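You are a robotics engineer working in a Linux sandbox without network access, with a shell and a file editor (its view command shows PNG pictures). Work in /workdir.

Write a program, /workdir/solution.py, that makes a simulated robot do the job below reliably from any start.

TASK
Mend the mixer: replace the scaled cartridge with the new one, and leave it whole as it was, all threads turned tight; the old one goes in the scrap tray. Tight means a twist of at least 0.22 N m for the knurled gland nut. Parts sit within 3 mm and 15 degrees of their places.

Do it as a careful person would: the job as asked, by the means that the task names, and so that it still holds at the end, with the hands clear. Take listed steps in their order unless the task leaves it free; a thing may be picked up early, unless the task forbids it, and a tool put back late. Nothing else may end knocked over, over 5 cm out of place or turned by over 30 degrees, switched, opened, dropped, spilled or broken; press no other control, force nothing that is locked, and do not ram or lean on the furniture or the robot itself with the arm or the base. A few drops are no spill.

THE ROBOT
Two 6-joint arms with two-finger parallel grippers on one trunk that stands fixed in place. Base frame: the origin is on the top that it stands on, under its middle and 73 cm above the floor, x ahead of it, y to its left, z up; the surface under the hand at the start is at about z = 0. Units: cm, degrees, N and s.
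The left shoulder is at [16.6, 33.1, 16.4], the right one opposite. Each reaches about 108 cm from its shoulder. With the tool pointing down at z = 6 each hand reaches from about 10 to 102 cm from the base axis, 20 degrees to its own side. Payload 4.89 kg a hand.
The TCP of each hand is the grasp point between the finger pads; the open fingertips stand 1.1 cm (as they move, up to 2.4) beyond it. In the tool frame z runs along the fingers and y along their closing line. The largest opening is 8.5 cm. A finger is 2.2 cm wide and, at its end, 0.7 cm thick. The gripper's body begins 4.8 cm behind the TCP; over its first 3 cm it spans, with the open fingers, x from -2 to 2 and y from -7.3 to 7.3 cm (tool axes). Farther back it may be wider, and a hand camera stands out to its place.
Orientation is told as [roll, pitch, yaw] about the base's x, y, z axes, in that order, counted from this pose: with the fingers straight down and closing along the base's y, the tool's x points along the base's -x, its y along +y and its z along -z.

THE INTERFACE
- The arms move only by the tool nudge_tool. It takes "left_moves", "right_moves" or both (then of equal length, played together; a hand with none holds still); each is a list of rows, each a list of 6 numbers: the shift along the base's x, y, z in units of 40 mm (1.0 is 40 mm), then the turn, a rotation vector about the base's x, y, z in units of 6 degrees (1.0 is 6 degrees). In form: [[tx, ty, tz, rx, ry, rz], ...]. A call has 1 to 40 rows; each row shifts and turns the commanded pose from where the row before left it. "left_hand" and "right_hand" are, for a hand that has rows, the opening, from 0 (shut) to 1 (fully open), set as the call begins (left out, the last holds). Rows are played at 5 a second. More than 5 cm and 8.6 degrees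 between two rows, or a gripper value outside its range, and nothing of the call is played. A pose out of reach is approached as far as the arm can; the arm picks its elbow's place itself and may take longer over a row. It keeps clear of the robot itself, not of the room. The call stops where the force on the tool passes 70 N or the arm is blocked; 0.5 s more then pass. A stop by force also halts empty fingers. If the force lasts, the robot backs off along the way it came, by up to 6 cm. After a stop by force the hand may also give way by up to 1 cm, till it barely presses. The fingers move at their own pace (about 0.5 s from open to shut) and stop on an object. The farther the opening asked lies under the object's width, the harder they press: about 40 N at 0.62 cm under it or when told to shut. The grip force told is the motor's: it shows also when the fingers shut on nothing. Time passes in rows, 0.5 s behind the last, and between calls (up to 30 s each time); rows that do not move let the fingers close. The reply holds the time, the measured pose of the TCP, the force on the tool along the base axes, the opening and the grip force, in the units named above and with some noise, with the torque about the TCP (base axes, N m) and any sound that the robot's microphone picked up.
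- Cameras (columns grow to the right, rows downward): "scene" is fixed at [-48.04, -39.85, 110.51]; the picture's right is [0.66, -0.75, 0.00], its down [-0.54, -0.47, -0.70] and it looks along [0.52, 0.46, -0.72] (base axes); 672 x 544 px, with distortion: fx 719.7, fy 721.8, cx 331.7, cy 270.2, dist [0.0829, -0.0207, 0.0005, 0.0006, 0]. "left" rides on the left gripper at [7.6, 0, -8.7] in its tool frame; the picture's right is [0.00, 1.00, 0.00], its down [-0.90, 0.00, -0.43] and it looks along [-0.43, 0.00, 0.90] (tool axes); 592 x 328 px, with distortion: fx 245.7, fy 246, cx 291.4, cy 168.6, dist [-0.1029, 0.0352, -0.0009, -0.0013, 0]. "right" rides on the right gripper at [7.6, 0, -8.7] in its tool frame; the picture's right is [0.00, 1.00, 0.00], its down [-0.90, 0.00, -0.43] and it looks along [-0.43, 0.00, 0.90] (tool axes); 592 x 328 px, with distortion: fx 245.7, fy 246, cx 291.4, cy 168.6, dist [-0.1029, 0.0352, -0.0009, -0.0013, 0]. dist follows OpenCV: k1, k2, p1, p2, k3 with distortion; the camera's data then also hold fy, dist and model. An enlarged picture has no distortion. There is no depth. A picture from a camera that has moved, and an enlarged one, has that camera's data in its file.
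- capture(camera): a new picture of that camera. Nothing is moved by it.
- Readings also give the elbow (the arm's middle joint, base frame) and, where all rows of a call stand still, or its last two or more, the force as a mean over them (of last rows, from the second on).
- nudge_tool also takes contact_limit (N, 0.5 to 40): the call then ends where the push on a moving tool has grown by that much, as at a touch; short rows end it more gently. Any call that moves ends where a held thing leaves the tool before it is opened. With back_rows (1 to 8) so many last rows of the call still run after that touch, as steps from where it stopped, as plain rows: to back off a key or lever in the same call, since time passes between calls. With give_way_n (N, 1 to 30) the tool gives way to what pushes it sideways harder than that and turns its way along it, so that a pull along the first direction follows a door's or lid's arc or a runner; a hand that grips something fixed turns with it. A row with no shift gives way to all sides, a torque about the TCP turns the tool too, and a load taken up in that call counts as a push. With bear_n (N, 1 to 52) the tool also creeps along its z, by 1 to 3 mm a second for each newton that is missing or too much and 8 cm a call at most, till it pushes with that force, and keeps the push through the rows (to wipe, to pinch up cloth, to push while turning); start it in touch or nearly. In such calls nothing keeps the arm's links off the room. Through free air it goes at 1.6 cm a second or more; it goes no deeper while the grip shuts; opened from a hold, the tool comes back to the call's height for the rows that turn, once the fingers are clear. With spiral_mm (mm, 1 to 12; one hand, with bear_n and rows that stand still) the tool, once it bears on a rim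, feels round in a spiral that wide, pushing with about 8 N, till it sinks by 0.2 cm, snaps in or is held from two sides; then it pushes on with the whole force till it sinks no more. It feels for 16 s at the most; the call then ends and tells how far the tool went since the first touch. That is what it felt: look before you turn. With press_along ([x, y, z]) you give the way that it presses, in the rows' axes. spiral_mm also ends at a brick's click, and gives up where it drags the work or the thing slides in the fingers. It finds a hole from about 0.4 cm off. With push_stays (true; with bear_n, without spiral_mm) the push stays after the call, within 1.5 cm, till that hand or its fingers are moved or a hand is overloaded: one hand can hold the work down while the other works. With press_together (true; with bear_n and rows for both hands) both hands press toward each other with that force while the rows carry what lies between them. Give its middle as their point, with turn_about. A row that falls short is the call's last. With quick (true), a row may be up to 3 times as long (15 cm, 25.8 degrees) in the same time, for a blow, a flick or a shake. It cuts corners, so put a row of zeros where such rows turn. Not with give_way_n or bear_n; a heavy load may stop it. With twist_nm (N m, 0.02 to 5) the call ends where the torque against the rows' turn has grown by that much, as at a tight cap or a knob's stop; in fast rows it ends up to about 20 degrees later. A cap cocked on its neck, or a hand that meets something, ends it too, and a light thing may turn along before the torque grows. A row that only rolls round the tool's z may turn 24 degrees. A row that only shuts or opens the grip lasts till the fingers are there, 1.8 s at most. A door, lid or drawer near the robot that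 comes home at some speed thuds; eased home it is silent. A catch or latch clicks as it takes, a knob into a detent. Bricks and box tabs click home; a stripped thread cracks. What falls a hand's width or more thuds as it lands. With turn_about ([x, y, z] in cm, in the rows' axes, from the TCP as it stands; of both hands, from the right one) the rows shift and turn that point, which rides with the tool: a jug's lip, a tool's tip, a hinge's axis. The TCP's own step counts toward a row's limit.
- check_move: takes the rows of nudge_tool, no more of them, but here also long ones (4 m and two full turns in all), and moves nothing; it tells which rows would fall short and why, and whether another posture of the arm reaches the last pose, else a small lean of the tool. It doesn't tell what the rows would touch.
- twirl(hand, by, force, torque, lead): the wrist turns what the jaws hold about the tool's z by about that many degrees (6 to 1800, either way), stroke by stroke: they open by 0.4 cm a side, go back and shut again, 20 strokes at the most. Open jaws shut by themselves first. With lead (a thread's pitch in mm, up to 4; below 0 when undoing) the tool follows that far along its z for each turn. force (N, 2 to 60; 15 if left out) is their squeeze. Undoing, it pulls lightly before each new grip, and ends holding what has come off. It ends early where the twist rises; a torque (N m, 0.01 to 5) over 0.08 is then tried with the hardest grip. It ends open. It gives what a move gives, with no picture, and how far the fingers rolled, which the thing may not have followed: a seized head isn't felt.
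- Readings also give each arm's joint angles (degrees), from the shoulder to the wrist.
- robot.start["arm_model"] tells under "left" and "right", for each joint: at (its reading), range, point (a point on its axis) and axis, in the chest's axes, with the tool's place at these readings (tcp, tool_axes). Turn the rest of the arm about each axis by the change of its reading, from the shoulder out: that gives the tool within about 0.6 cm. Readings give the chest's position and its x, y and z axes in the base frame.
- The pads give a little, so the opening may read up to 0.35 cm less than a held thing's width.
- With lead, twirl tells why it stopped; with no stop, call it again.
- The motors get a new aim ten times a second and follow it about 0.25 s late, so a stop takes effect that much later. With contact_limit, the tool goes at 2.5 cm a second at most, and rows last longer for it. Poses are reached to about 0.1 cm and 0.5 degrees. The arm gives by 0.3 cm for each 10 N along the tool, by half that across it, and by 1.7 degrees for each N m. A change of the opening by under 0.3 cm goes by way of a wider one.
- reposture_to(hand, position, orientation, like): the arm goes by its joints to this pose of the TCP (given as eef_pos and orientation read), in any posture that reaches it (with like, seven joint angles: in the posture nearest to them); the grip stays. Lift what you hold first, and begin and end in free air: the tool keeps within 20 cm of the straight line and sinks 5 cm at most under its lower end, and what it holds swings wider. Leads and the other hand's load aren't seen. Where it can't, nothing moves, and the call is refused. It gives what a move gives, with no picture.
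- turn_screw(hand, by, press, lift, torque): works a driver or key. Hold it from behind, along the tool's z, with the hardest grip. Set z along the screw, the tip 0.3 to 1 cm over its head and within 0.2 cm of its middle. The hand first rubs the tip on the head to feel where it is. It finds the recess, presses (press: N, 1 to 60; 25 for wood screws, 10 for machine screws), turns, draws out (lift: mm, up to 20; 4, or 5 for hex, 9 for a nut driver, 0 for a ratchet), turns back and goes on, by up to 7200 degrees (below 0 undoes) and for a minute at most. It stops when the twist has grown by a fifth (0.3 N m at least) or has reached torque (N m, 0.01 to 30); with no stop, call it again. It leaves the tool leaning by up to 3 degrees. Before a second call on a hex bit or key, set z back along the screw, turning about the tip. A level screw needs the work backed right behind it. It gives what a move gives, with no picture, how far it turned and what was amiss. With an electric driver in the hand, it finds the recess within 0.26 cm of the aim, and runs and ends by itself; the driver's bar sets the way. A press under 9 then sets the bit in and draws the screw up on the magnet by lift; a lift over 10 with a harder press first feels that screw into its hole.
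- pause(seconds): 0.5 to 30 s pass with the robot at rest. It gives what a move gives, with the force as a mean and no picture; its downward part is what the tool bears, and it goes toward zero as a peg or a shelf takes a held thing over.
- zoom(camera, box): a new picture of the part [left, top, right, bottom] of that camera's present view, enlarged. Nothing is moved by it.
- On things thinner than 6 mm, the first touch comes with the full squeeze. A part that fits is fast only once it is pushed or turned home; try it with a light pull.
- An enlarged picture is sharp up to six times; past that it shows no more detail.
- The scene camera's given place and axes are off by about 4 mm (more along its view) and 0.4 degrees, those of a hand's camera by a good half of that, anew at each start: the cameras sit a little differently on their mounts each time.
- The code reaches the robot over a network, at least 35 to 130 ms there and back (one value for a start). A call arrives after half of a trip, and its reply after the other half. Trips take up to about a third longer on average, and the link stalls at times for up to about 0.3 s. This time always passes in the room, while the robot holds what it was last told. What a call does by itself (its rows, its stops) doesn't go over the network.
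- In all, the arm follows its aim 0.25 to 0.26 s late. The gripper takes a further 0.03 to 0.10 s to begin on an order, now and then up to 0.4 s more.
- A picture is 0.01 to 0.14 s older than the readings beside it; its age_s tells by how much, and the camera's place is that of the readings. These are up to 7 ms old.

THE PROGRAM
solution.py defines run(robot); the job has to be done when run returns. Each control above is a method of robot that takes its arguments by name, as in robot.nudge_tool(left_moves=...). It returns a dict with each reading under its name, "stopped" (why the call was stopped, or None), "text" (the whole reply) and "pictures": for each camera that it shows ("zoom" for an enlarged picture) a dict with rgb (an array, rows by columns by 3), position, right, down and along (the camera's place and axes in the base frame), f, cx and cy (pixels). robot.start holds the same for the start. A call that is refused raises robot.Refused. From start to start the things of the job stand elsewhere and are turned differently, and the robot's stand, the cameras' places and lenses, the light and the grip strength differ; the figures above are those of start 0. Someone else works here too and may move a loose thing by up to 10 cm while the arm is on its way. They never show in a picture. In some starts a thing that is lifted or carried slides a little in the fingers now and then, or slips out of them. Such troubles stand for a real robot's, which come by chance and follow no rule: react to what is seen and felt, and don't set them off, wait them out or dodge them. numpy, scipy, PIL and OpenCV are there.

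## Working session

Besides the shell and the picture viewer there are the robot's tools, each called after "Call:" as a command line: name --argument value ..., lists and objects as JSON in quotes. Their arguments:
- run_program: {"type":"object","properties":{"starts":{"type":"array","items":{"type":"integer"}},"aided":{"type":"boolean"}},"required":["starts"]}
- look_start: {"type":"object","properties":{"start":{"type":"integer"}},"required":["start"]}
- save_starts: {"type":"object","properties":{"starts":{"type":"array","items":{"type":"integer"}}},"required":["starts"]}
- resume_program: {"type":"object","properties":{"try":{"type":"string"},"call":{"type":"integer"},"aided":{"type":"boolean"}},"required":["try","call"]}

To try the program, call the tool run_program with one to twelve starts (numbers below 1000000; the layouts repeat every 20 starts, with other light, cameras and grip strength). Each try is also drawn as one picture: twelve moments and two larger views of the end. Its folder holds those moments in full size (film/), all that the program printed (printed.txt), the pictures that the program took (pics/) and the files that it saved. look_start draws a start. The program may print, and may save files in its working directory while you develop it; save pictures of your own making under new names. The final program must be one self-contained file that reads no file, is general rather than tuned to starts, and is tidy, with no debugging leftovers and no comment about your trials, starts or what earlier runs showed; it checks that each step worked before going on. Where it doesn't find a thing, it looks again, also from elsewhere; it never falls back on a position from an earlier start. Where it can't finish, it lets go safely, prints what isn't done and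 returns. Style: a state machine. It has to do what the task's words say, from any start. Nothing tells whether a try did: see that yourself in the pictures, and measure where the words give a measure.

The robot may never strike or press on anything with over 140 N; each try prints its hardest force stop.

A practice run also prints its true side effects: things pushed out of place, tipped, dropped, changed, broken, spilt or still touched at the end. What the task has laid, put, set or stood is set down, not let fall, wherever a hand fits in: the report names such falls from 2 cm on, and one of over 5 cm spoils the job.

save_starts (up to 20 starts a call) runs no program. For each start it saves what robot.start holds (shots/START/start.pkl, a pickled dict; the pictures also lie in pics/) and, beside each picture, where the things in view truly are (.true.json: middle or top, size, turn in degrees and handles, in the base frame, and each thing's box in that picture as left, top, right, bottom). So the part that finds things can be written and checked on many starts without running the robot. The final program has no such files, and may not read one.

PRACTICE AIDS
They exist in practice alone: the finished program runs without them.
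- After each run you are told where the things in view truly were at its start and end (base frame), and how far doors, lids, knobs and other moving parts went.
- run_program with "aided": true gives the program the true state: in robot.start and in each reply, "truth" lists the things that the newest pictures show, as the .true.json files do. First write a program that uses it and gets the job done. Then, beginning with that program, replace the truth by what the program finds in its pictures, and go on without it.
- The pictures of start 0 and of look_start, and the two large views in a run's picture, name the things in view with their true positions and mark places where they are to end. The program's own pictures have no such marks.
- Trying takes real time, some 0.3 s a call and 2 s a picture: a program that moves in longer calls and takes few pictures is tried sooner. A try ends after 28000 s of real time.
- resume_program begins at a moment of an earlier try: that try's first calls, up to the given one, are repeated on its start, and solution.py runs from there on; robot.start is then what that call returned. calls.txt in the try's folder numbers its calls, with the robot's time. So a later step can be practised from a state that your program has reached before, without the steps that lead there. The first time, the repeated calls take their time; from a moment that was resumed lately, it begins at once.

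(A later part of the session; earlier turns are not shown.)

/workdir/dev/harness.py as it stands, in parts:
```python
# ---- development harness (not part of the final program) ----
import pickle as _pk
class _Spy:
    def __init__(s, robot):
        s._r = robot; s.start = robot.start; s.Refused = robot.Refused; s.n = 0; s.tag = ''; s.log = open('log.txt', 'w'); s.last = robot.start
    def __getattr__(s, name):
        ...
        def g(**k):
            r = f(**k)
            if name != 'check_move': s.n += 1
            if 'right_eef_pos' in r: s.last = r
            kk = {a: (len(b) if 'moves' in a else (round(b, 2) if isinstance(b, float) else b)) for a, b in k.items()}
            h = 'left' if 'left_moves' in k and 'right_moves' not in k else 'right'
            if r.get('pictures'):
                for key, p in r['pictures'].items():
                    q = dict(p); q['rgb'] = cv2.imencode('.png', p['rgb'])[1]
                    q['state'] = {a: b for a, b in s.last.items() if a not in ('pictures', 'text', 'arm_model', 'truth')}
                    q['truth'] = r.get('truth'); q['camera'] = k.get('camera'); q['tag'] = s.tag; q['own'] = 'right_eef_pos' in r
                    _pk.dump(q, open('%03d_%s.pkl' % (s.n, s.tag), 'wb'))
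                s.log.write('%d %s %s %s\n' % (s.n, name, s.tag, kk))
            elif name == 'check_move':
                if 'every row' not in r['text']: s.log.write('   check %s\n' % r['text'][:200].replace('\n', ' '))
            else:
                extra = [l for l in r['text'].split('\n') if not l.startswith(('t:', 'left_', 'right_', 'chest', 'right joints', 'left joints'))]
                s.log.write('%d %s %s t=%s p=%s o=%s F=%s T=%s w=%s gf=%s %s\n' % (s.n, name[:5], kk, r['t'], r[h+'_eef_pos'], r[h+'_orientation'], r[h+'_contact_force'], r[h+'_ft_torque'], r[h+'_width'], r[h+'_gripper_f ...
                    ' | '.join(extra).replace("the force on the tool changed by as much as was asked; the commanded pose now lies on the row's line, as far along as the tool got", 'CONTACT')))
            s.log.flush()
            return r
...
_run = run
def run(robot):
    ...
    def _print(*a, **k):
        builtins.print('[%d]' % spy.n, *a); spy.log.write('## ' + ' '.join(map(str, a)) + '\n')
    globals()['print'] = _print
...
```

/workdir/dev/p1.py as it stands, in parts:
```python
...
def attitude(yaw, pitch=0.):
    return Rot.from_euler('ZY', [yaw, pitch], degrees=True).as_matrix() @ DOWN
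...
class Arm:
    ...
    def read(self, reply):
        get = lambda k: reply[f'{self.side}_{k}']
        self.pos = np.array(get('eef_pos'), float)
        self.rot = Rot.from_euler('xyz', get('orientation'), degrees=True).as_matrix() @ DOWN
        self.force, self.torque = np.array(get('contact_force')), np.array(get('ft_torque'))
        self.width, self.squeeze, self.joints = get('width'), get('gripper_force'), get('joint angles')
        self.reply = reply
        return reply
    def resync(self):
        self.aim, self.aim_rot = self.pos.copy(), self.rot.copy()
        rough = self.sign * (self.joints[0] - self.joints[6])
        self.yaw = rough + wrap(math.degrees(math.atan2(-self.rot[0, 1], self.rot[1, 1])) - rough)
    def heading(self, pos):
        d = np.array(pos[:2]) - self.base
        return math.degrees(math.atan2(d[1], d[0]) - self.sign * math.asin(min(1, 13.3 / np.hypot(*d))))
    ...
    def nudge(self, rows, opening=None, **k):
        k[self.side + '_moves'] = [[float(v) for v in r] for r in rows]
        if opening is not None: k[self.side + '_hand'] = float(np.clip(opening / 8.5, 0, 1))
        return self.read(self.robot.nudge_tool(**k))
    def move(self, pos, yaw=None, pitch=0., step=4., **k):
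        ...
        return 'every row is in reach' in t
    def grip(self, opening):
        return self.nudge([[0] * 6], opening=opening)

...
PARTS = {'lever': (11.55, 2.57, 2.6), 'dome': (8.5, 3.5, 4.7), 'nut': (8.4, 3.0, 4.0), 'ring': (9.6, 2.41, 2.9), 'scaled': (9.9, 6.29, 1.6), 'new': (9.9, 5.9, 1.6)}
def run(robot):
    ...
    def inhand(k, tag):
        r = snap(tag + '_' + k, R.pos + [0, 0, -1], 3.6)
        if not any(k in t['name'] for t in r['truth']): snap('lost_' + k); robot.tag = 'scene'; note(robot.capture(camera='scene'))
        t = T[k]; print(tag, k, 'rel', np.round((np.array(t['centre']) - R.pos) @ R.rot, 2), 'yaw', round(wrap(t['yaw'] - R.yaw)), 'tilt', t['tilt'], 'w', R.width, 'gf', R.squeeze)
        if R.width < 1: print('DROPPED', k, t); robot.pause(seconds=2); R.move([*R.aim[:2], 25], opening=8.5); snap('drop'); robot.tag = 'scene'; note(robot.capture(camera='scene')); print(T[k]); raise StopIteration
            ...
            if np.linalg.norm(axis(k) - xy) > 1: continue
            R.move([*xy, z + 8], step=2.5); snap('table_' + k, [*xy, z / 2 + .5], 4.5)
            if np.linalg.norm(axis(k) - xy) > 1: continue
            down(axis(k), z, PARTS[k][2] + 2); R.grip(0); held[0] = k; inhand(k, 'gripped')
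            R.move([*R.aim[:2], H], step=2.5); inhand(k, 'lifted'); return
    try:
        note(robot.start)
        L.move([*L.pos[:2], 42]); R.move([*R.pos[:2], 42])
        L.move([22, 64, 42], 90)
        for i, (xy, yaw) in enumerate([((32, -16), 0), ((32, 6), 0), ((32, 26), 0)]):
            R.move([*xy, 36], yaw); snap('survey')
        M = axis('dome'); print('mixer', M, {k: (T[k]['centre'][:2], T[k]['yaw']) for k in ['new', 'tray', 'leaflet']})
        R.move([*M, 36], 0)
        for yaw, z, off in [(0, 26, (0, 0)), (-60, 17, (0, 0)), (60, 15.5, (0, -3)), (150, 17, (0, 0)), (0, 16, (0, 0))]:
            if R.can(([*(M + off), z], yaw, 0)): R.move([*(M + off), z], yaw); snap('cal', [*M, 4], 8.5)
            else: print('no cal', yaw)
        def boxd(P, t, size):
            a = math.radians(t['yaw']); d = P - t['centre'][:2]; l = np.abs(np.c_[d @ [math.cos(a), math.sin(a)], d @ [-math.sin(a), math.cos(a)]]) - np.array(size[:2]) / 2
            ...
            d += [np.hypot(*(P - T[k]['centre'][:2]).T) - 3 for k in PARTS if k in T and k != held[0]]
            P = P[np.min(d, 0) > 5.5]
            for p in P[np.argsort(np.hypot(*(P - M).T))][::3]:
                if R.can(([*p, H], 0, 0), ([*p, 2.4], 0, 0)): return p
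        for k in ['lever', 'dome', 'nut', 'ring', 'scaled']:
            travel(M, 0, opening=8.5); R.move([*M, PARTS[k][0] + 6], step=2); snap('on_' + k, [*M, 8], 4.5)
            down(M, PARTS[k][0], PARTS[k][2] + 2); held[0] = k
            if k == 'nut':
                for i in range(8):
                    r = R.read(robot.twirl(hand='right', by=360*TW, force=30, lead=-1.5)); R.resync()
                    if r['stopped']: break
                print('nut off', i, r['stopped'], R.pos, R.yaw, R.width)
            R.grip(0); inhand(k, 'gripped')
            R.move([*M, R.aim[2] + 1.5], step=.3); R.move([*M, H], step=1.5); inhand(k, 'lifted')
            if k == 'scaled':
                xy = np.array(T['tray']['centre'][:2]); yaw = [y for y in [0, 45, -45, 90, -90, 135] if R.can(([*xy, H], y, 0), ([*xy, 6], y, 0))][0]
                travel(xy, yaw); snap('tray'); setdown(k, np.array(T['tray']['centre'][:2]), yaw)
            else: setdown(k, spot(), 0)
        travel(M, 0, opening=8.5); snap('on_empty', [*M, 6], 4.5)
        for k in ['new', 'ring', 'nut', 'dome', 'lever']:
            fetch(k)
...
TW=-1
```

Call:
run_program --starts '[2]' --aided true

```text
start 2: the program crashed; ended at 266 s after 231 calls; force stops 0; side effects: mixer worn is still touched; picture: runs/015_start2/film.png
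truly, at the start (base frame, cm): new cartridge middle [30.2, 32.4, 3.2], turned 69.0 degrees; mixer lever middle [32.0, 20.0, 10.0], turned -90.0 degrees; chrome dome middle [34.0, 20.0, 6.9], turned -90.0 degrees; scrap tray top [18.8, 4.2, 0.4], turned 100.0 degrees; mixer leaflet middle [54.5, 21.1, 13.3], turned -76.0 degrees; scrap tray middle [18.8, 4.2, 1.3], turned 100.0 degrees
truly, at the end (base frame, cm): new cartridge middle [30.2, 32.4, 3.2], turned 69.0 degrees; pressure ring middle [40.0, -6.0, 0.4], turned -90.0 degrees; mixer lever middle [32.1, 7.1, 1.1], turned -90.0 degrees; knurled gland nut middle [31.1, -3.1, 1.5], turned 53.0 degrees; chrome dome middle [41.0, 3.0, 1.9], turned -90.0 degrees; scaled cartridge middle [34.0, 19.9, 13.2], turned -90.0 degrees; mixer leaflet middle [54.5, 21.1, 13.3], turned -76.0 degrees; scrap tray middle [18.8, 4.2, 1.3], turned 100.0 degrees
[9] mixer [34. 20.] {'new': ([30.2, 32.4], 69.0), 'tray': ([18.8, 4.2], 100.0), 'leaflet': ([54.5, 21.1], -76.0)}
[10] no cal 0
[10] no cal -60
[23] gripped lever rel [1.83 0.04 1.58] yaw -90 tilt 1 w 2.57 gf 40.9
[26] lifted lever rel [1.82 0.04 1.59] yaw -90 tilt 1 w 2.57 gf 41.1
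[28] carried lever rel [1.83 0.06 1.6 ] yaw -90 tilt 1 w 2.57 gf 40.9
[30] set lever [33.92  7.14  2.59]
[33]    [32.1, 7.1, 1.1] 0
[41] gripped dome rel [-0.04  0.03  1.56] yaw -90 tilt 0 w 4.73 gf 41.1
[44] lifted dome rel [-0.03 -0.02  1.5 ] yaw -90 tilt 0 w 4.73 gf 41.3
[46] carried dome rel [-0.   -0.04  1.51] yaw -90 tilt 0 w 4.73 gf 39.9
[48] set dome [40.9   3.01  3.44]
[51]    [41.0, 3.0, 1.9] 0
[61] nut off 3 it turns too hard, or the strokes slip, at about 0.78 N m [33.97 19.93  9.25] 66.79511354453463 5.99
[63] gripped nut rel [-0.03  0.01  1.87] yaw 52 tilt 0 w 4.08 gf 40.7
[66] lifted nut rel [-0.07  0.01  1.97] yaw 52 tilt 1 w 4.08 gf 40.5
[68] carried nut rel [-0.02 -0.07  1.95] yaw 52 tilt 1 w 4.08 gf 40.7
[70] set nut [31.02 -3.08  3.45]
[73]    [31.1, -3.1, 1.5] 0
[81] gripped ring rel [ 0.04 -0.02  2.  ] yaw -90 tilt 0 w 2.84 gf 40.7
[84] lifted ring rel [ 0.07 -0.04  1.99] yaw -90 tilt 0 w 2.84 gf 40.7
[86] carried ring rel [0.03 0.08 2.  ] yaw -90 tilt 0 w 2.84 gf 41.0
[88] set ring [40.04 -6.01  2.42]
[91]    [40.0, -6.0, 0.4] 0
[99] gripped scaled rel [ 0.02 -0.04  2.77] yaw -90 tilt 0 w 1.58 gf 41.3
[102] lifted scaled rel [0.06 0.04 2.79] yaw -90 tilt 0 w 1.58 gf 40.8
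Traceback (most recent call last):
  File "solution.py", line 216, in run
    _run(spy)
    ~~~~^^^^^
  File "solution.py", line 151, in run
    xy = np.array(T['tray']['centre'][:2]); yaw = [y for y in [0, 45, -45, 90, -90, 135] if R.can(([*xy, H], y, 0), ([*xy, 6], y, 0))][0]
                                                  ~~~~~~~~~~~~~~~~~~~~~~~~~~~~~~~~~~~~~~~~~~~~~~~~~~~~~~~~~~~~~~~~~~~~~~~~~~~~~~~~~~~~^^^
IndexError: list index out of range
```

```bash
cd /workdir; grep -n -A1 "check" runs/015_start2/log.txt | cut -c1-260 | head -40; grep twirl runs/015_start2/log.txt | cut -c1-420; tail -3 runs/015_start2/calls.txt
```

```text
12:   check right hand would fall short: row 1, 2, 3, 4 (row 1: the arm would meet the other arm; short by 3.5 cm and 0.0 degrees; no clear posture reaches the last pose from here; it does with the tool turned by
13-## no cal 0
14:   check right hand would fall short: row 1, 2, 3, 4, 5, 6, 7, 8 (row 1: the arm would meet the other arm; short by 2.7 cm and 7.0 degrees; another posture of the arm reaches the last pose)
15-## no cal -60
--
57:   check right hand would fall short: row 1, 2, 3, 4 (row 1: the arm would meet the other arm; short by 1.0 cm and 0.0 degrees; another posture of the arm reaches the last pose)
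58:   check right hand would fall short: row 2, 3, 4, 5 (row 2: the arm would meet the other arm; short by 3.2 cm and 0.0 degrees; another posture of the arm reaches the last pose)
59:   check right hand would fall short: row 2, 3, 4, 5 (row 2: the arm would meet the other arm; short by 3.2 cm and 0.0 degrees; another posture of the arm reaches the last pose)
60:   check right hand would fall short: row 2, 3, 4, 5 (row 2: the arm would meet the other arm; short by 3.3 cm and 0.0 degrees; another posture of the arm reaches the last pose)
61:   check right hand would fall short: row 1, 2, 3, 4, 5 (row 1: the arm would meet the other arm; short by 0.4 cm and 0.0 degrees; another posture of the arm reaches the last pose)
62:   check right hand would fall short: row 1, 2, 3, 4, 5 (row 1: the arm would meet the other arm; short by 0.4 cm and 0.0 degrees; no clear posture reaches the last pose from here; it does with the tool turned
63:   check right hand would fall short: row 1, 2, 3, 4, 5 (row 1: the arm would meet the other arm; short by 0.4 cm and 0.0 degrees; another posture of the arm reaches the last pose)
64:   check right hand would fall short: row 2, 3, 4, 5 (row 2: the arm would meet the other arm; short by 3.5 cm and 0.0 degrees; no clear posture reaches the last pose from here; it does with the tool turned by
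65:   check right hand would fall short: row 1, 2, 3, 4, 5 (row 1: the arm would meet the other arm; short by 0.4 cm and 0.0 degrees; no clear posture reaches the last pose from here)
66:   check right hand would fall short: row 1, 2, 3, 4, 5 (row 1: the arm would meet the other arm; short by 0.4 cm and 0.0 degrees; no clear posture reaches the last pose from here; it does with the tool turned
67:   check right hand would fall short: row 2, 3, 4, 5 (row 2: the arm would meet the other arm; short by 3.6 cm and 0.0 degrees; no clear posture reaches the last pose from here; it does with the tool turned by
68:   check right hand would fall short: row 1, 2, 3, 4, 5 (row 1: the arm would meet the other arm; short by 0.6 cm and 0.0 degrees; another posture of the arm reaches the last pose)
69:   check right hand would fall short: row 1, 2, 3, 4, 5 (row 1: the arm would meet the other arm; short by 0.6 cm and 0.0 degrees; no clear posture reaches the last pose from here; it does with the tool turned
70:   check right hand would fall short: row 1, 2, 3, 4, 5 (row 1: the arm would meet the other arm; short by 0.6 cm and 0.0 degrees; no clear posture reaches the last pose from here; it does with the tool turned
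71-45 nudge {'right_moves': 5} t=53.8 p=[40.9, 3.24, 15.91] o=[-0.1, 0.1, -0.1] F=[0.3, -0.6, 0.4] T=[0.0, -0.03, 0.02] w=4.73 gf=39.9 
--
99:   check right hand would fall short: row 2, 3, 4, 5, 6, 7, 8, 9 (row 2: the arm would meet the other arm; short by 0.4 cm and 2.0 degrees; another posture of the arm reaches the last pose)
100:   check right hand would fall short: row 2, 3, 4, 5, 6, 7, 8, 9 (row 2: the arm would meet the other arm; short by 0.4 cm and 2.0 degrees; another posture of the arm reaches the last pose)
101:   check right hand would fall short: row 2, 3, 4, 5, 6, 7, 8, 9 (row 2: the arm would meet the other arm; short by 0.3 cm and 1.0 degrees; no clear posture reaches the last pose from here; it does with the to
102:   check right hand would fall short: row 2, 3, 4, 5, 6, 7, 8, 9 (row 2: the arm would meet the other arm; short by 0.5 cm and 2.0 degrees; another posture of the arm reaches the last pose)
103:   check right hand would fall short: row 2, 3, 4, 5, 6, 7, 8, 9 (row 2: the arm would meet the other arm; short by 0.6 cm and 2.0 degrees; another posture of the arm reaches the last pose)
104:   check right hand would fall short: row 2, 3, 4, 5, 6, 7, 8, 9 (row 2: the arm would meet the other arm; short by 0.7 cm and 3.0 degrees; another posture of the arm reaches the last pose)
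105:   check right hand would fall short: row 2, 3, 4, 5, 6, 7, 8, 9 (row 2: the arm would meet the other arm; short by 0.6 cm and 2.0 degrees; no clear posture reaches the last pose from here; it does with the to
106:   check right hand would fall short: row 2, 3, 4, 5, 6, 7, 8, 9 (row 2: the arm would meet the other arm; short by 0.7 cm and 3.0 degrees; another posture of the arm reaches the last pose)
107:   check right hand would fall short: row 2, 3, 4, 5, 6, 7, 8, 9 (row 2: the arm would meet the other arm; short by 0.6 cm and 2.0 degrees; no clear posture reaches the last pose from here; it does with the to
108:   check right hand would fall short: row 2, 3, 4, 5, 6, 7, 8, 9 (row 2: the arm would meet the other arm; short by 0.7 cm and 3.0 degrees; no clear posture reaches the last pose from here; it does with the to
109:   check right hand would fall short: row 2, 3, 4, 5, 6, 7, 8, 9 (row 2: the arm would meet the other arm; short by 0.7 cm and 3.0 degrees; no clear posture reaches the last pose from here; it does with the to
110:   check right hand would fall short: row 2, 3, 4, 5, 6, 7, 8, 9 (row 2: the arm would meet the other arm; short by 0.9 cm and 3.0 degrees; another posture of the arm reaches the last pose)
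111:   check right hand would fall short: row 2, 3, 4, 5, 6, 7, 8, 9 (row 2: the arm would meet the other arm; short by 0.8 cm and 3.0 degrees; no clear posture reaches the last pose from here; it does with the to
112:   check right hand would fall short: row 2, 3, 4, 5, 6, 7, 8, 9 (row 2: the arm would meet the other arm; short by 0.8 cm and 3.0 degrees; no clear posture reaches the last pose from here; it does with the to
113:   check right hand would fall short: row 2, 3, 4, 5, 6, 7, 8, 9 (row 2: the arm would meet the other arm; short by 0.8 cm and 3.0 degrees; no clear posture reaches the last pose from here; it does with the to
114:   check right hand would fall short: row 2, 3, 4, 5, 6, 7, 8, 9 (row 2: the arm would meet the other arm; short by 0.8 cm and 3.0 degrees; no clear posture reaches the last pose from here; it does with the to
115:   check right hand would fall short: row 2, 3, 4, 5, 6, 7, 8, 9 (row 2: the arm would meet the other arm; short by 0.9 cm and 3.0 degrees; no clear posture reaches the last pose from here; it does with the to
116:   check right hand would fall short: row 2, 3, 4, 5, 6, 7, 8, 9 (row 2: the arm would meet the other arm; short by 1.1 cm and 4.0 degrees; another posture of the arm reaches the last pose)
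117:   check right hand would fall short: row 2, 3, 4, 5, 6, 7, 8, 9 (row 2: the arm would meet the other arm; short by 1.1 cm and 4.0 degrees; another posture of the arm reaches the last pose)
58 twirl {'hand': 'right', 'by': -360, 'force': 30, 'lead': -1.5} t=101.3 p=[34.0, 20.03, 8.63] o=[1.3, -0.1, 179.6] F=[-0.3, 0.2, -0.3] T=[0.03, 0.0, 0.02] w=6.1 gf=0.1 fingers rolled: -360.0 | strokes: 4
59 twirl {'hand': 'right', 'by': -360, 'force': 30, 'lead': -1.5} t=133.5 p=[34.01, 20.01, 8.85] o=[0.1, 0.7, 179.9] F=[0.1, -0.2, 0.0] T=[-0.01, 0.01, 0.03] w=6.1 gf=0.0 fingers rolled: -360.0 | strokes: 3
60 twirl {'hand': 'right', 'by': -360, 'force': 30, 'lead': -1.5} t=165.7 p=[34.02, 19.98, 9.06] o=[-0.8, 0.9, -179.8] F=[-0.5, -0.5, 0.6] T=[0.01, -0.01, 0.01] w=6.1 gf=0.1 fingers rolled: -360.0 | strokes: 3
61 twirl {'hand': 'right', 'by': -360, 'force': 30, 'lead': -1.5} t=212.0 p=[33.97, 19.93, 9.25] o=[-0.2, -1.4, 66.8] F=[-0.1, -0.5, 1.0] T=[-0.01, -0.02, 0.01] w=5.99 gf=0.0 fingers rolled: -213.0 | strokes: 5 | stopped: it turns too hard, or the strokes slip, at about 0.78 N m
229 266.2 s check_move
230 266.2 s check_move
231 266.3 s check_move
```

View /workdir/runs/015_start2/film.png

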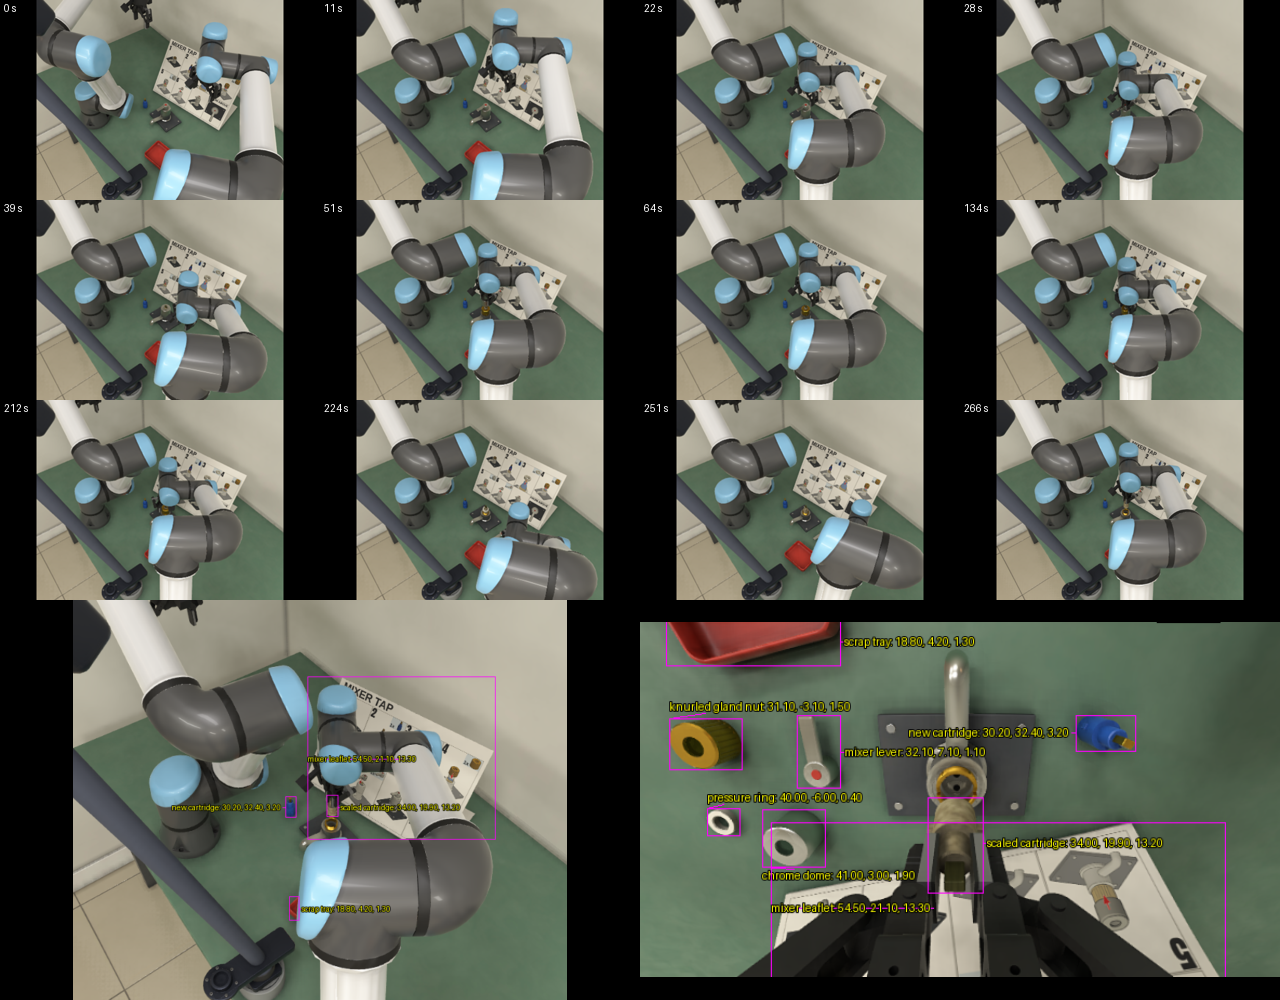

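```bash
cd /workdir && python3 - <<'E'
import re
s=open('dev/harness.py').read()
s=s.replace("            r = f(**k)\n            if name != 'check_move': s.n += 1\n","            t0 = _tm.time(); r = f(**k); s.n += 1; dt = _tm.time() - t0; s.log.write('(%.1f) ' % dt)\n            key = name + ('' if name != 'check_move' or 'every row' in r['text'] else '_no'); s.cost[key] = s.cost.get(key, 0) + np.array([1, dt])\n")
s=s.replace("import pickle as _pk","import pickle as _pk, time as _tm").replace("s.n = 0;","s.n = 0; s.cost = {};")
s=s.replace("    _run(spy)\n","    t0 = _tm.time()\n    try: _run(spy)\n    finally: print('real', round(_tm.time() - t0), {a: np.round(b).tolist() for a, b in spy.cost.items()})\n")
s=s.replace("builtins.print('[%d]' % spy.n, *a);","spy.out.write('[%d] ' % spy.n + ' '.join(map(str, a)) + '\\n'); spy.out.flush(); (builtins.print('[%d]' % spy.n, *a) if str(a[0]).isupper() or a[0] in ('real',) or str(a[0]).startswith('!') else 0);").replace("s.n = 0;","s.n = 0; s.out = open('out.txt', 'w');")
open('dev/harness.py','w').write(s)
s=open('dev/p1.py').read()
s=s.replace("        L.move([22, 64, 42], 90)\n","""        h0 = L.heading(L.pos)
        for h in np.linspace(h0, 160, 5):
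            a = math.radians(h); L.move([*(L.base + 17 * np.array([math.cos(a), math.sin(a)]) + 13.3 * np.array([math.sin(a), -math.cos(a)])), 70], 90)
        print('LEFT', L.pos, L.joints, L.reply['left_elbow'])
""")
s=s.replace("[::3]:","[::7]:")
s=s.replace("""                for i in range(8):
                    r = R.read(robot.twirl(hand='right', by=360*TW, force=30, lead=-1.5)); R.resync()
                    if r['stopped']: break
                print('nut off', i, r['stopped'], R.pos, R.yaw, R.width)
""","""                r = R.read(robot.twirl(hand='right', by=-60, force=40, lead=-1.5)); R.resync(); print('loosen', r['stopped'], R.pos, R.yaw)
                h = R.heading(M); z = PARTS[k][0]
                for i in range(8):
                    R.move([*M, z], R.yaw); R.roll(h - 160 - R.yaw); R.grip(0); R.roll(320, twist_nm=.3); tq = R.torque[2]
                    r = R.move([*M, z + .6], step=.1, contact_limit=6); print('stroke', i, R.pos, R.yaw, tq, R.force, bool(r['stopped'])); 
                    if not r['stopped']: break
                    R.grip(6); z += .13
""")
s=s.replace("""                for i in range(8):
                    r = R.read(robot.twirl(hand='right', by=-360*TW, force=20, lead=1.5, torque=.3)); R.resync()
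                    if r['stopped']: break
""","""                h = R.heading(M); z = PARTS[k][0] + .35
                for i in range(8):
                    r = R.roll(h - 160 - R.yaw, twist_nm=.12); print('stroke', i, R.pos, R.yaw, R.torque, R.force, r['stopped']); inhand(k, 'screw')
                    if r['stopped']: break
                    z = max(z - .13, PARTS[k][0]); R.grip(6); R.move([*M, z], step=.2); R.roll(h + 160 - R.yaw); R.grip(0)
                R.grip(6); R.move([*M, PARTS[k][0]], step=.2); R.roll(h - R.yaw)
                r = R.read(robot.twirl(hand='right', by=90, force=20, lead=1.5, torque=.3)); R.resync()
""")
s=s.replace("    def grip(self","""    def roll(self, by, **k):
        n = math.ceil(abs(by) / 20 + 1e-6)
        r = self.nudge([[0, 0, 0, 0, 0, by / n / 6]] * n, **k)
        self.yaw += by; self.aim_rot = attitude(self.yaw)
        if r['stopped']: self.resync()
        return r
    def grip(self""")
open('dev/p1.py','w').write(s)
E
cat dev/p1.py dev/harness.py > solution.py
```

```text
(no output)
```

Call:
run_program --starts '[2,0,10]' --aided true

```text
start 2: the program ran to its end; ended at 377 s after 295 calls; force stops 0; side effects: none; picture: runs/016_start2/film.png
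truly, at the start (base frame, cm): new cartridge middle [30.2, 32.4, 3.2], turned 69.0 degrees; mixer lever middle [32.0, 20.0, 10.0], turned -90.0 degrees; chrome dome middle [34.0, 20.0, 6.9], turned -90.0 degrees; scrap tray top [18.8, 4.2, 0.4], turned 100.0 degrees; mixer leaflet middle [54.5, 21.1, 13.3], turned -76.0 degrees; scrap tray middle [18.8, 4.2, 1.3], turned 100.0 degrees
truly, at the end (base frame, cm): new cartridge middle [34.0, 20.0, 7.2], turned 89.0 degrees; mixer lever middle [32.0, 20.1, 10.0], turned -90.0 degrees; chrome dome middle [34.0, 20.0, 6.9], turned -90.0 degrees; scaled cartridge middle [18.8, 4.2, 3.6], turned -90.0 degrees; mixer leaflet middle [54.5, 21.1, 13.3], turned -76.0 degrees; scrap tray middle [18.8, 4.2, 1.3], turned 100.0 degrees
[7] LEFT [-5.27 60.43 70.01] [-160.3, -11.1, 0.0, 33.8, 22.5, 89.7, -70.3] [13.92, 39.83, 58.12]
[295] real 604 {'nudge_tool': [192.0, 445.0], 'capture': [10.0, 16.0], 'check_move': [20.0, 6.0], 'zoom': [71.0, 106.0], 'twirl': [2.0, 30.0]}

start 0: the program ran to its end; ended at 371 s after 296 calls; force stops 0; side effects: none; picture: runs/016_start0/film.png
truly, at the start (base frame, cm): new cartridge middle [9.2, 16.3, 3.2], turned 48.0 degrees; mixer lever middle [22.0, 20.0, 10.0], turned -90.0 degrees; chrome dome middle [24.0, 20.0, 6.9], turned -90.0 degrees; scrap tray top [25.0, -1.6, 0.4], turned 17.0 degrees; scrap tray middle [25.0, -1.6, 1.3], turned 17.0 degrees; mixer leaflet middle [51.1, 28.3, 13.3], turned -95.0 degrees
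truly, at the end (base frame, cm): mixer lever middle [22.1, 20.0, 10.0], turned -90.0 degrees; chrome dome middle [24.0, 20.0, 6.9], turned -90.0 degrees; scaled cartridge middle [25.1, -1.6, 3.6], turned -90.0 degrees; scrap tray top [25.0, -1.6, 0.4], turned 17.0 degrees; mixer leaflet middle [51.1, 28.3, 13.3], turned -95.0 degrees; scrap tray middle [25.0, -1.6, 1.3], turned 17.0 degrees
[7] LEFT [-5.55 60.32 69.87] [-160.7, -11.4, 0.0, 34.6, 23.0, 89.8, -70.7] [14.19, 39.84, 58.13]
[296] real 591 {'nudge_tool': [193.0, 443.0], 'capture': [10.0, 14.0], 'check_move': [20.0, 5.0], 'zoom': [71.0, 100.0], 'twirl': [2.0, 28.0]}

start 10: the program ran to its end; ended at 382 s after 307 calls; force stops 0; side effects: none; picture: runs/016_start10/film.png
truly, at the start (base frame, cm): new cartridge middle [9.9, 2.1, 3.2], turned 169.0 degrees; mixer lever middle [22.0, 15.0, 10.0], turned -90.0 degrees; chrome dome middle [24.0, 15.0, 6.9], turned -90.0 degrees; scrap tray top [18.9, -10.8, 0.4], turned -122.0 degrees; mixer leaflet middle [40.5, 18.8, 13.3], turned -86.0 degrees; scrap tray middle [18.9, -10.8, 1.3], turned -122.0 degrees
truly, at the end (base frame, cm): mixer lever middle [22.0, 15.0, 10.0], turned -90.0 degrees; chrome dome middle [24.0, 15.0, 6.9], turned -90.0 degrees; scaled cartridge middle [18.9, -10.8, 3.6], turned -90.0 degrees; scrap tray top [18.9, -10.8, 0.4], turned -122.0 degrees; mixer leaflet middle [40.6, 18.7, 13.3], turned -86.0 degrees; scrap tray middle [18.9, -10.8, 1.3], turned -122.0 degrees
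[7] LEFT [-5.31 60.28 69.83] [-160.5, -11.7, 0.0, 34.9, 23.0, 89.9, -70.5] [14.02, 39.68, 58.06]
[307] real 603 {'nudge_tool': [192.0, 445.0], 'capture': [10.0, 15.0], 'check_move': [20.0, 6.0], 'zoom': [71.0, 99.0], 'twirl': [2.0, 31.0], 'check_move_no': [12.0, 4.0]}
```

```bash
cd /workdir && cut -c1-200 runs/016_start2/out.txt | grep -v -E "(gripped|lifted|carried) " | sed 's/  */ /g' | tail -n +12; grep -h -E "^\[[0-9]+\] (fit|spiral|press|nut on|loosen)" runs/016_start0/out.txt runs/016_start10/out.txt | cut -c1-160| sed 's/  */ /g'; grep heard runs/016_start2/log.txt | sed 's/.*heard/heard/' | cut -c1-60 | sort | uniq -c
```

```text
[106] set nut [41.1 4.09 3.04]
[109] [41.1, 4.1, 1.5] 0
[125] set ring [19.02 29.05 2.39]
[128] [19.0, 29.1, 0.4] 0
[151] set scaled [18.89 4.28 6.17]
[154] [18.8, 4.2, 3.6] 0
[172] above new rel [0.02 0.05 2.61] yaw 68 tilt 0 w 1.62 gf 40.9
[173] fit new [34.01 20.04 9.88] want 9.950000000000001 [ 0.8 -0.8 3.2]
[174] fitted new rel [ 0.03 -0.04 2.68] yaw 68 tilt 0 w 1.62 gf 41.1
[177] {'name': 'new cartridge', 'centre': [34.0, 20.0, 7.2], 'size': [3.1, 2.5, 6.4], 'yaw': 89.0, 'tilt': 0, 'foot_top_z': [4.0, 10.4]}
[192] above ring rel [0.01 0.06 2.09] yaw -90 tilt 0 w 2.88 gf 40.4
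[193] fit ring [34.02 20.05 9.63] want 9.65 [ 0.5 -0.9 0.3]
[194] fitted ring rel [ 0.02 -0.05 2.03] yaw -90 tilt 0 w 2.88 gf 41.3
[197] {'name': 'pressure ring', 'centre': [34.0, 20.1, 7.6], 'size': [2.9, 2.9, 0.8], 'yaw': -90.0, 'tilt': 0, 'foot_top_z': [7.2, 8.0]}
[213] above nut rel [ 0.04 -0.02 1.6 ] yaw -45 tilt 0 w 4.05 gf 40.9
[214] fit nut [34.05 19.99 8.92] want 8.450000000000001 [ 0.7 -0.1 0.3]
[215] fitted nut rel [0.05 0.01 1.52] yaw -45 tilt 0 w 4.05 gf 40.0
[216] stroke 0 [33.97 19.96 8.9 ] -105.57869870572458 [ 0.04 -0.04 0.01] [ 0.1 -5.1 1.2] None
[217] screw nut rel [0.05 0.02 1.6 ] yaw -44 tilt 0 w 4.05 gf 40.9
[222] stroke 1 [34.01 20.06 8.47] -105.57869870572458 [ 0.04 -0.04 -0.07] [ 1. 0.9 -5.6] None
[223] screw nut rel [-0.05 0.01 1.27] yaw -3 tilt 0 w 4.08 gf 40.1
[228] stroke 2 [34. 19.99 8.4 ] -105.57869870572458 [ 0.13 0.31 -0.05] [ 2.2 0.7 -0.9] None
[229] screw nut rel [ 0.01 -0. 1.4 ] yaw 37 tilt 0 w 4.04 gf 40.4
[234] stroke 3 [34.02 20.02 8.29] -105.57869870572458 [0.19 0.4 0. ] [0.8 0.2 0.2] None
[235] screw nut rel [-0.02 -0.01 1.39] yaw 76 tilt 0 w 4.06 gf 40.2
[240] stroke 4 [34.02 20.01 8.43] 188.7 [-0.2 0.15 -0.29] [-0.5 1.2 0.7] stopped in row 3 (right hand): the torque grew by the amount asked; the commanded pose is now the measured one
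[241] screw nut rel [-0.02 0.01 1.53] yaw 110 tilt 0 w 4.06 gf 41.0
[245] nut on 4 the twist at the wrist rose to the torque asked for [33.99 20. 8.53] 53.599999999999994 6.07
[248] {'name': 'knurled gland nut', 'centre': [34.0, 20.0, 6.9], 'size': [4.0, 4.0, 3.0], 'yaw': -60.0, 'tilt': 0, 'foot_top_z': [5.4, 8.4]}
[264] above dome rel [-0.04 0.02 1.63] yaw -90 tilt 0 w 4.7 gf 40.4
[266] fit dome [33.97 20. 8.6 ] want 8.55 [-3.6 1. 4.8]
[267] press [33.97 20. 8.59] [-5.6 -2.7 18.2] []
[268] fitted dome rel [-0.03 -0. 1.69] yaw -90 tilt 0 w 4.7 gf 40.5
[271] {'name': 'chrome dome', 'centre': [34.0, 20.0, 6.9], 'size': [4.7, 4.7, 3.9], 'yaw': -90.0, 'tilt': 0, 'foot_top_z': [5.0, 8.9]}
[287] above lever rel [1.89 0.04 1.47] yaw -90 tilt 0 w 2.53 gf 40.8
[288] fit lever [33.98 20.05 11.56] want 11.600000000000001 [0.4 0.1 0.1]
[289] press [33.99 20.07 11.55] [-1.9 -3.5 17.3] []
[290] fitted lever rel [1.9 0.01 1.54] yaw -90 tilt 0 w 2.53 gf 40.9
[293] {'name': 'mixer lever', 'centre': [32.0, 20.1, 10.0], 'size': [2.6, 6.5, 2.1], 'yaw': -90.0, 'tilt': 2, 'foot_top_z': [8.8, 11.2]}
[295] real 604 {'nudge_tool': [192.0, 445.0], 'capture': [10.0, 16.0], 'check_move': [20.0, 6.0], 'zoom': [71.0, 106.0], 'twirl': [2.0, 30.0]}
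[73] loosen None [24.01 20.03 8.55] 60.19999999999999
[173] fit new [24.02 20.06 12.05] want 9.950000000000001 [-0.2 0.6 1.4]
[174] spiral [23.97 19.94 9.94] stopped in row 3 (right hand): it sank and bears again, or is held from two sides; the commanded pose is now the measured one
[175] fitted new rel [-0.14 -0.03 2.74] yaw 49 tilt 0 w 1.59 gf 39.4
[194] fit ring [23.97 20.09 9.67] want 9.65 [-0.1 -1. 4.6]
[195] fitted ring rel [0.07 0.01 2.07] yaw -90 tilt 0 w 2.88 gf 40.2
[215] fit nut [23.95 20.01 8.92] want 8.450000000000001 [-0.6 0.7 -0.3]
[216] fitted nut rel [-0.05 -0.01 1.52] yaw -54 tilt 0 w 4.07 gf 39.5
[246] nut on 4 the twist at the wrist rose to the torque asked for [23.99 19.98 8.43] 49.2 6.06
[266] fit dome [24.02 20. 8.55] want 8.55 [ 2.4 -1.4 -1.8]
[267] press [24.02 20.01 8.54] [ 2.7 -6.6 16.5] []
[268] fitted dome rel [ 0.02 -0.02 1.64] yaw -90 tilt 0 w 4.72 gf 39.7
[288] fit lever [24.34 20. 12.99] want 11.600000000000001 [-0.9 -0.2 -0.3]
[289] spiral [24.23 19.98 11.68] stopped in row 3 (right hand): it sank and bears again, or is held from two sides; the commanded pose is now the measured one
[290] press [24.24 20. 11.67] [-1.6 -3.6 16.2] []
[291] fitted lever rel [ 2.14 -0.02 1.67] yaw -90 tilt 0 w 2.57 gf 39.9
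[73] loosen None [23.96 14.95 8.49] 59.99999999999998
[185] fit new [24.04 14.98 9.9 ] want 9.950000000000001 [ 0.8 -0.8 0.2]
[186] fitted new rel [ 0.02 -0.04 2.7 ] yaw 169 tilt 0 w 1.56 gf 37.9
[205] fit ring [23.98 14.98 9.58] want 9.65 [-0.1 0.2 -0.5]
[206] fitted ring rel [0.08 0.01 1.98] yaw -90 tilt 0 w 2.9 gf 37.5
[226] fit nut [24.03 14.99 8.88] want 8.450000000000001 [ 2.1 1.1 -0.3]
[227] fitted nut rel [0.03 0. 1.48] yaw -50 tilt 0 w 4.08 gf 37.5
[257] nut on 4 the twist at the wrist rose to the torque asked for [23.99 14.99 8.43] 50.699999999999996 6.09
[277] fit dome [24.1 15.11 11.88] want 8.55 [ 0.1 -0.6 0.8]
[278] spiral [24.13 15.02 8.54] stopped in row 3 (right hand): it sank and bears again, or is held from two sides; the commanded pose is now the measured one
[279] press [24.13 15.02 8.53] [-2.4 -4.7 17. ] []
[280] fitted dome rel [ 0.13 -0.01 1.63] yaw -90 tilt 0 w 4.73 gf 37.9
[300] fit lever [24. 14.99 11.4 ] want 11.600000000000001 [ 0.2 -0.2 -0.5]
[301] press [24.01 15.01 11.39] [-2.6 -3.4 16.2] []
[302] fitted lever rel [ 2.01 -0.02 1.39] yaw -90 tilt 0 w 2.57 gf 37.7
      1 heard: pop
      1 heard: snap
```

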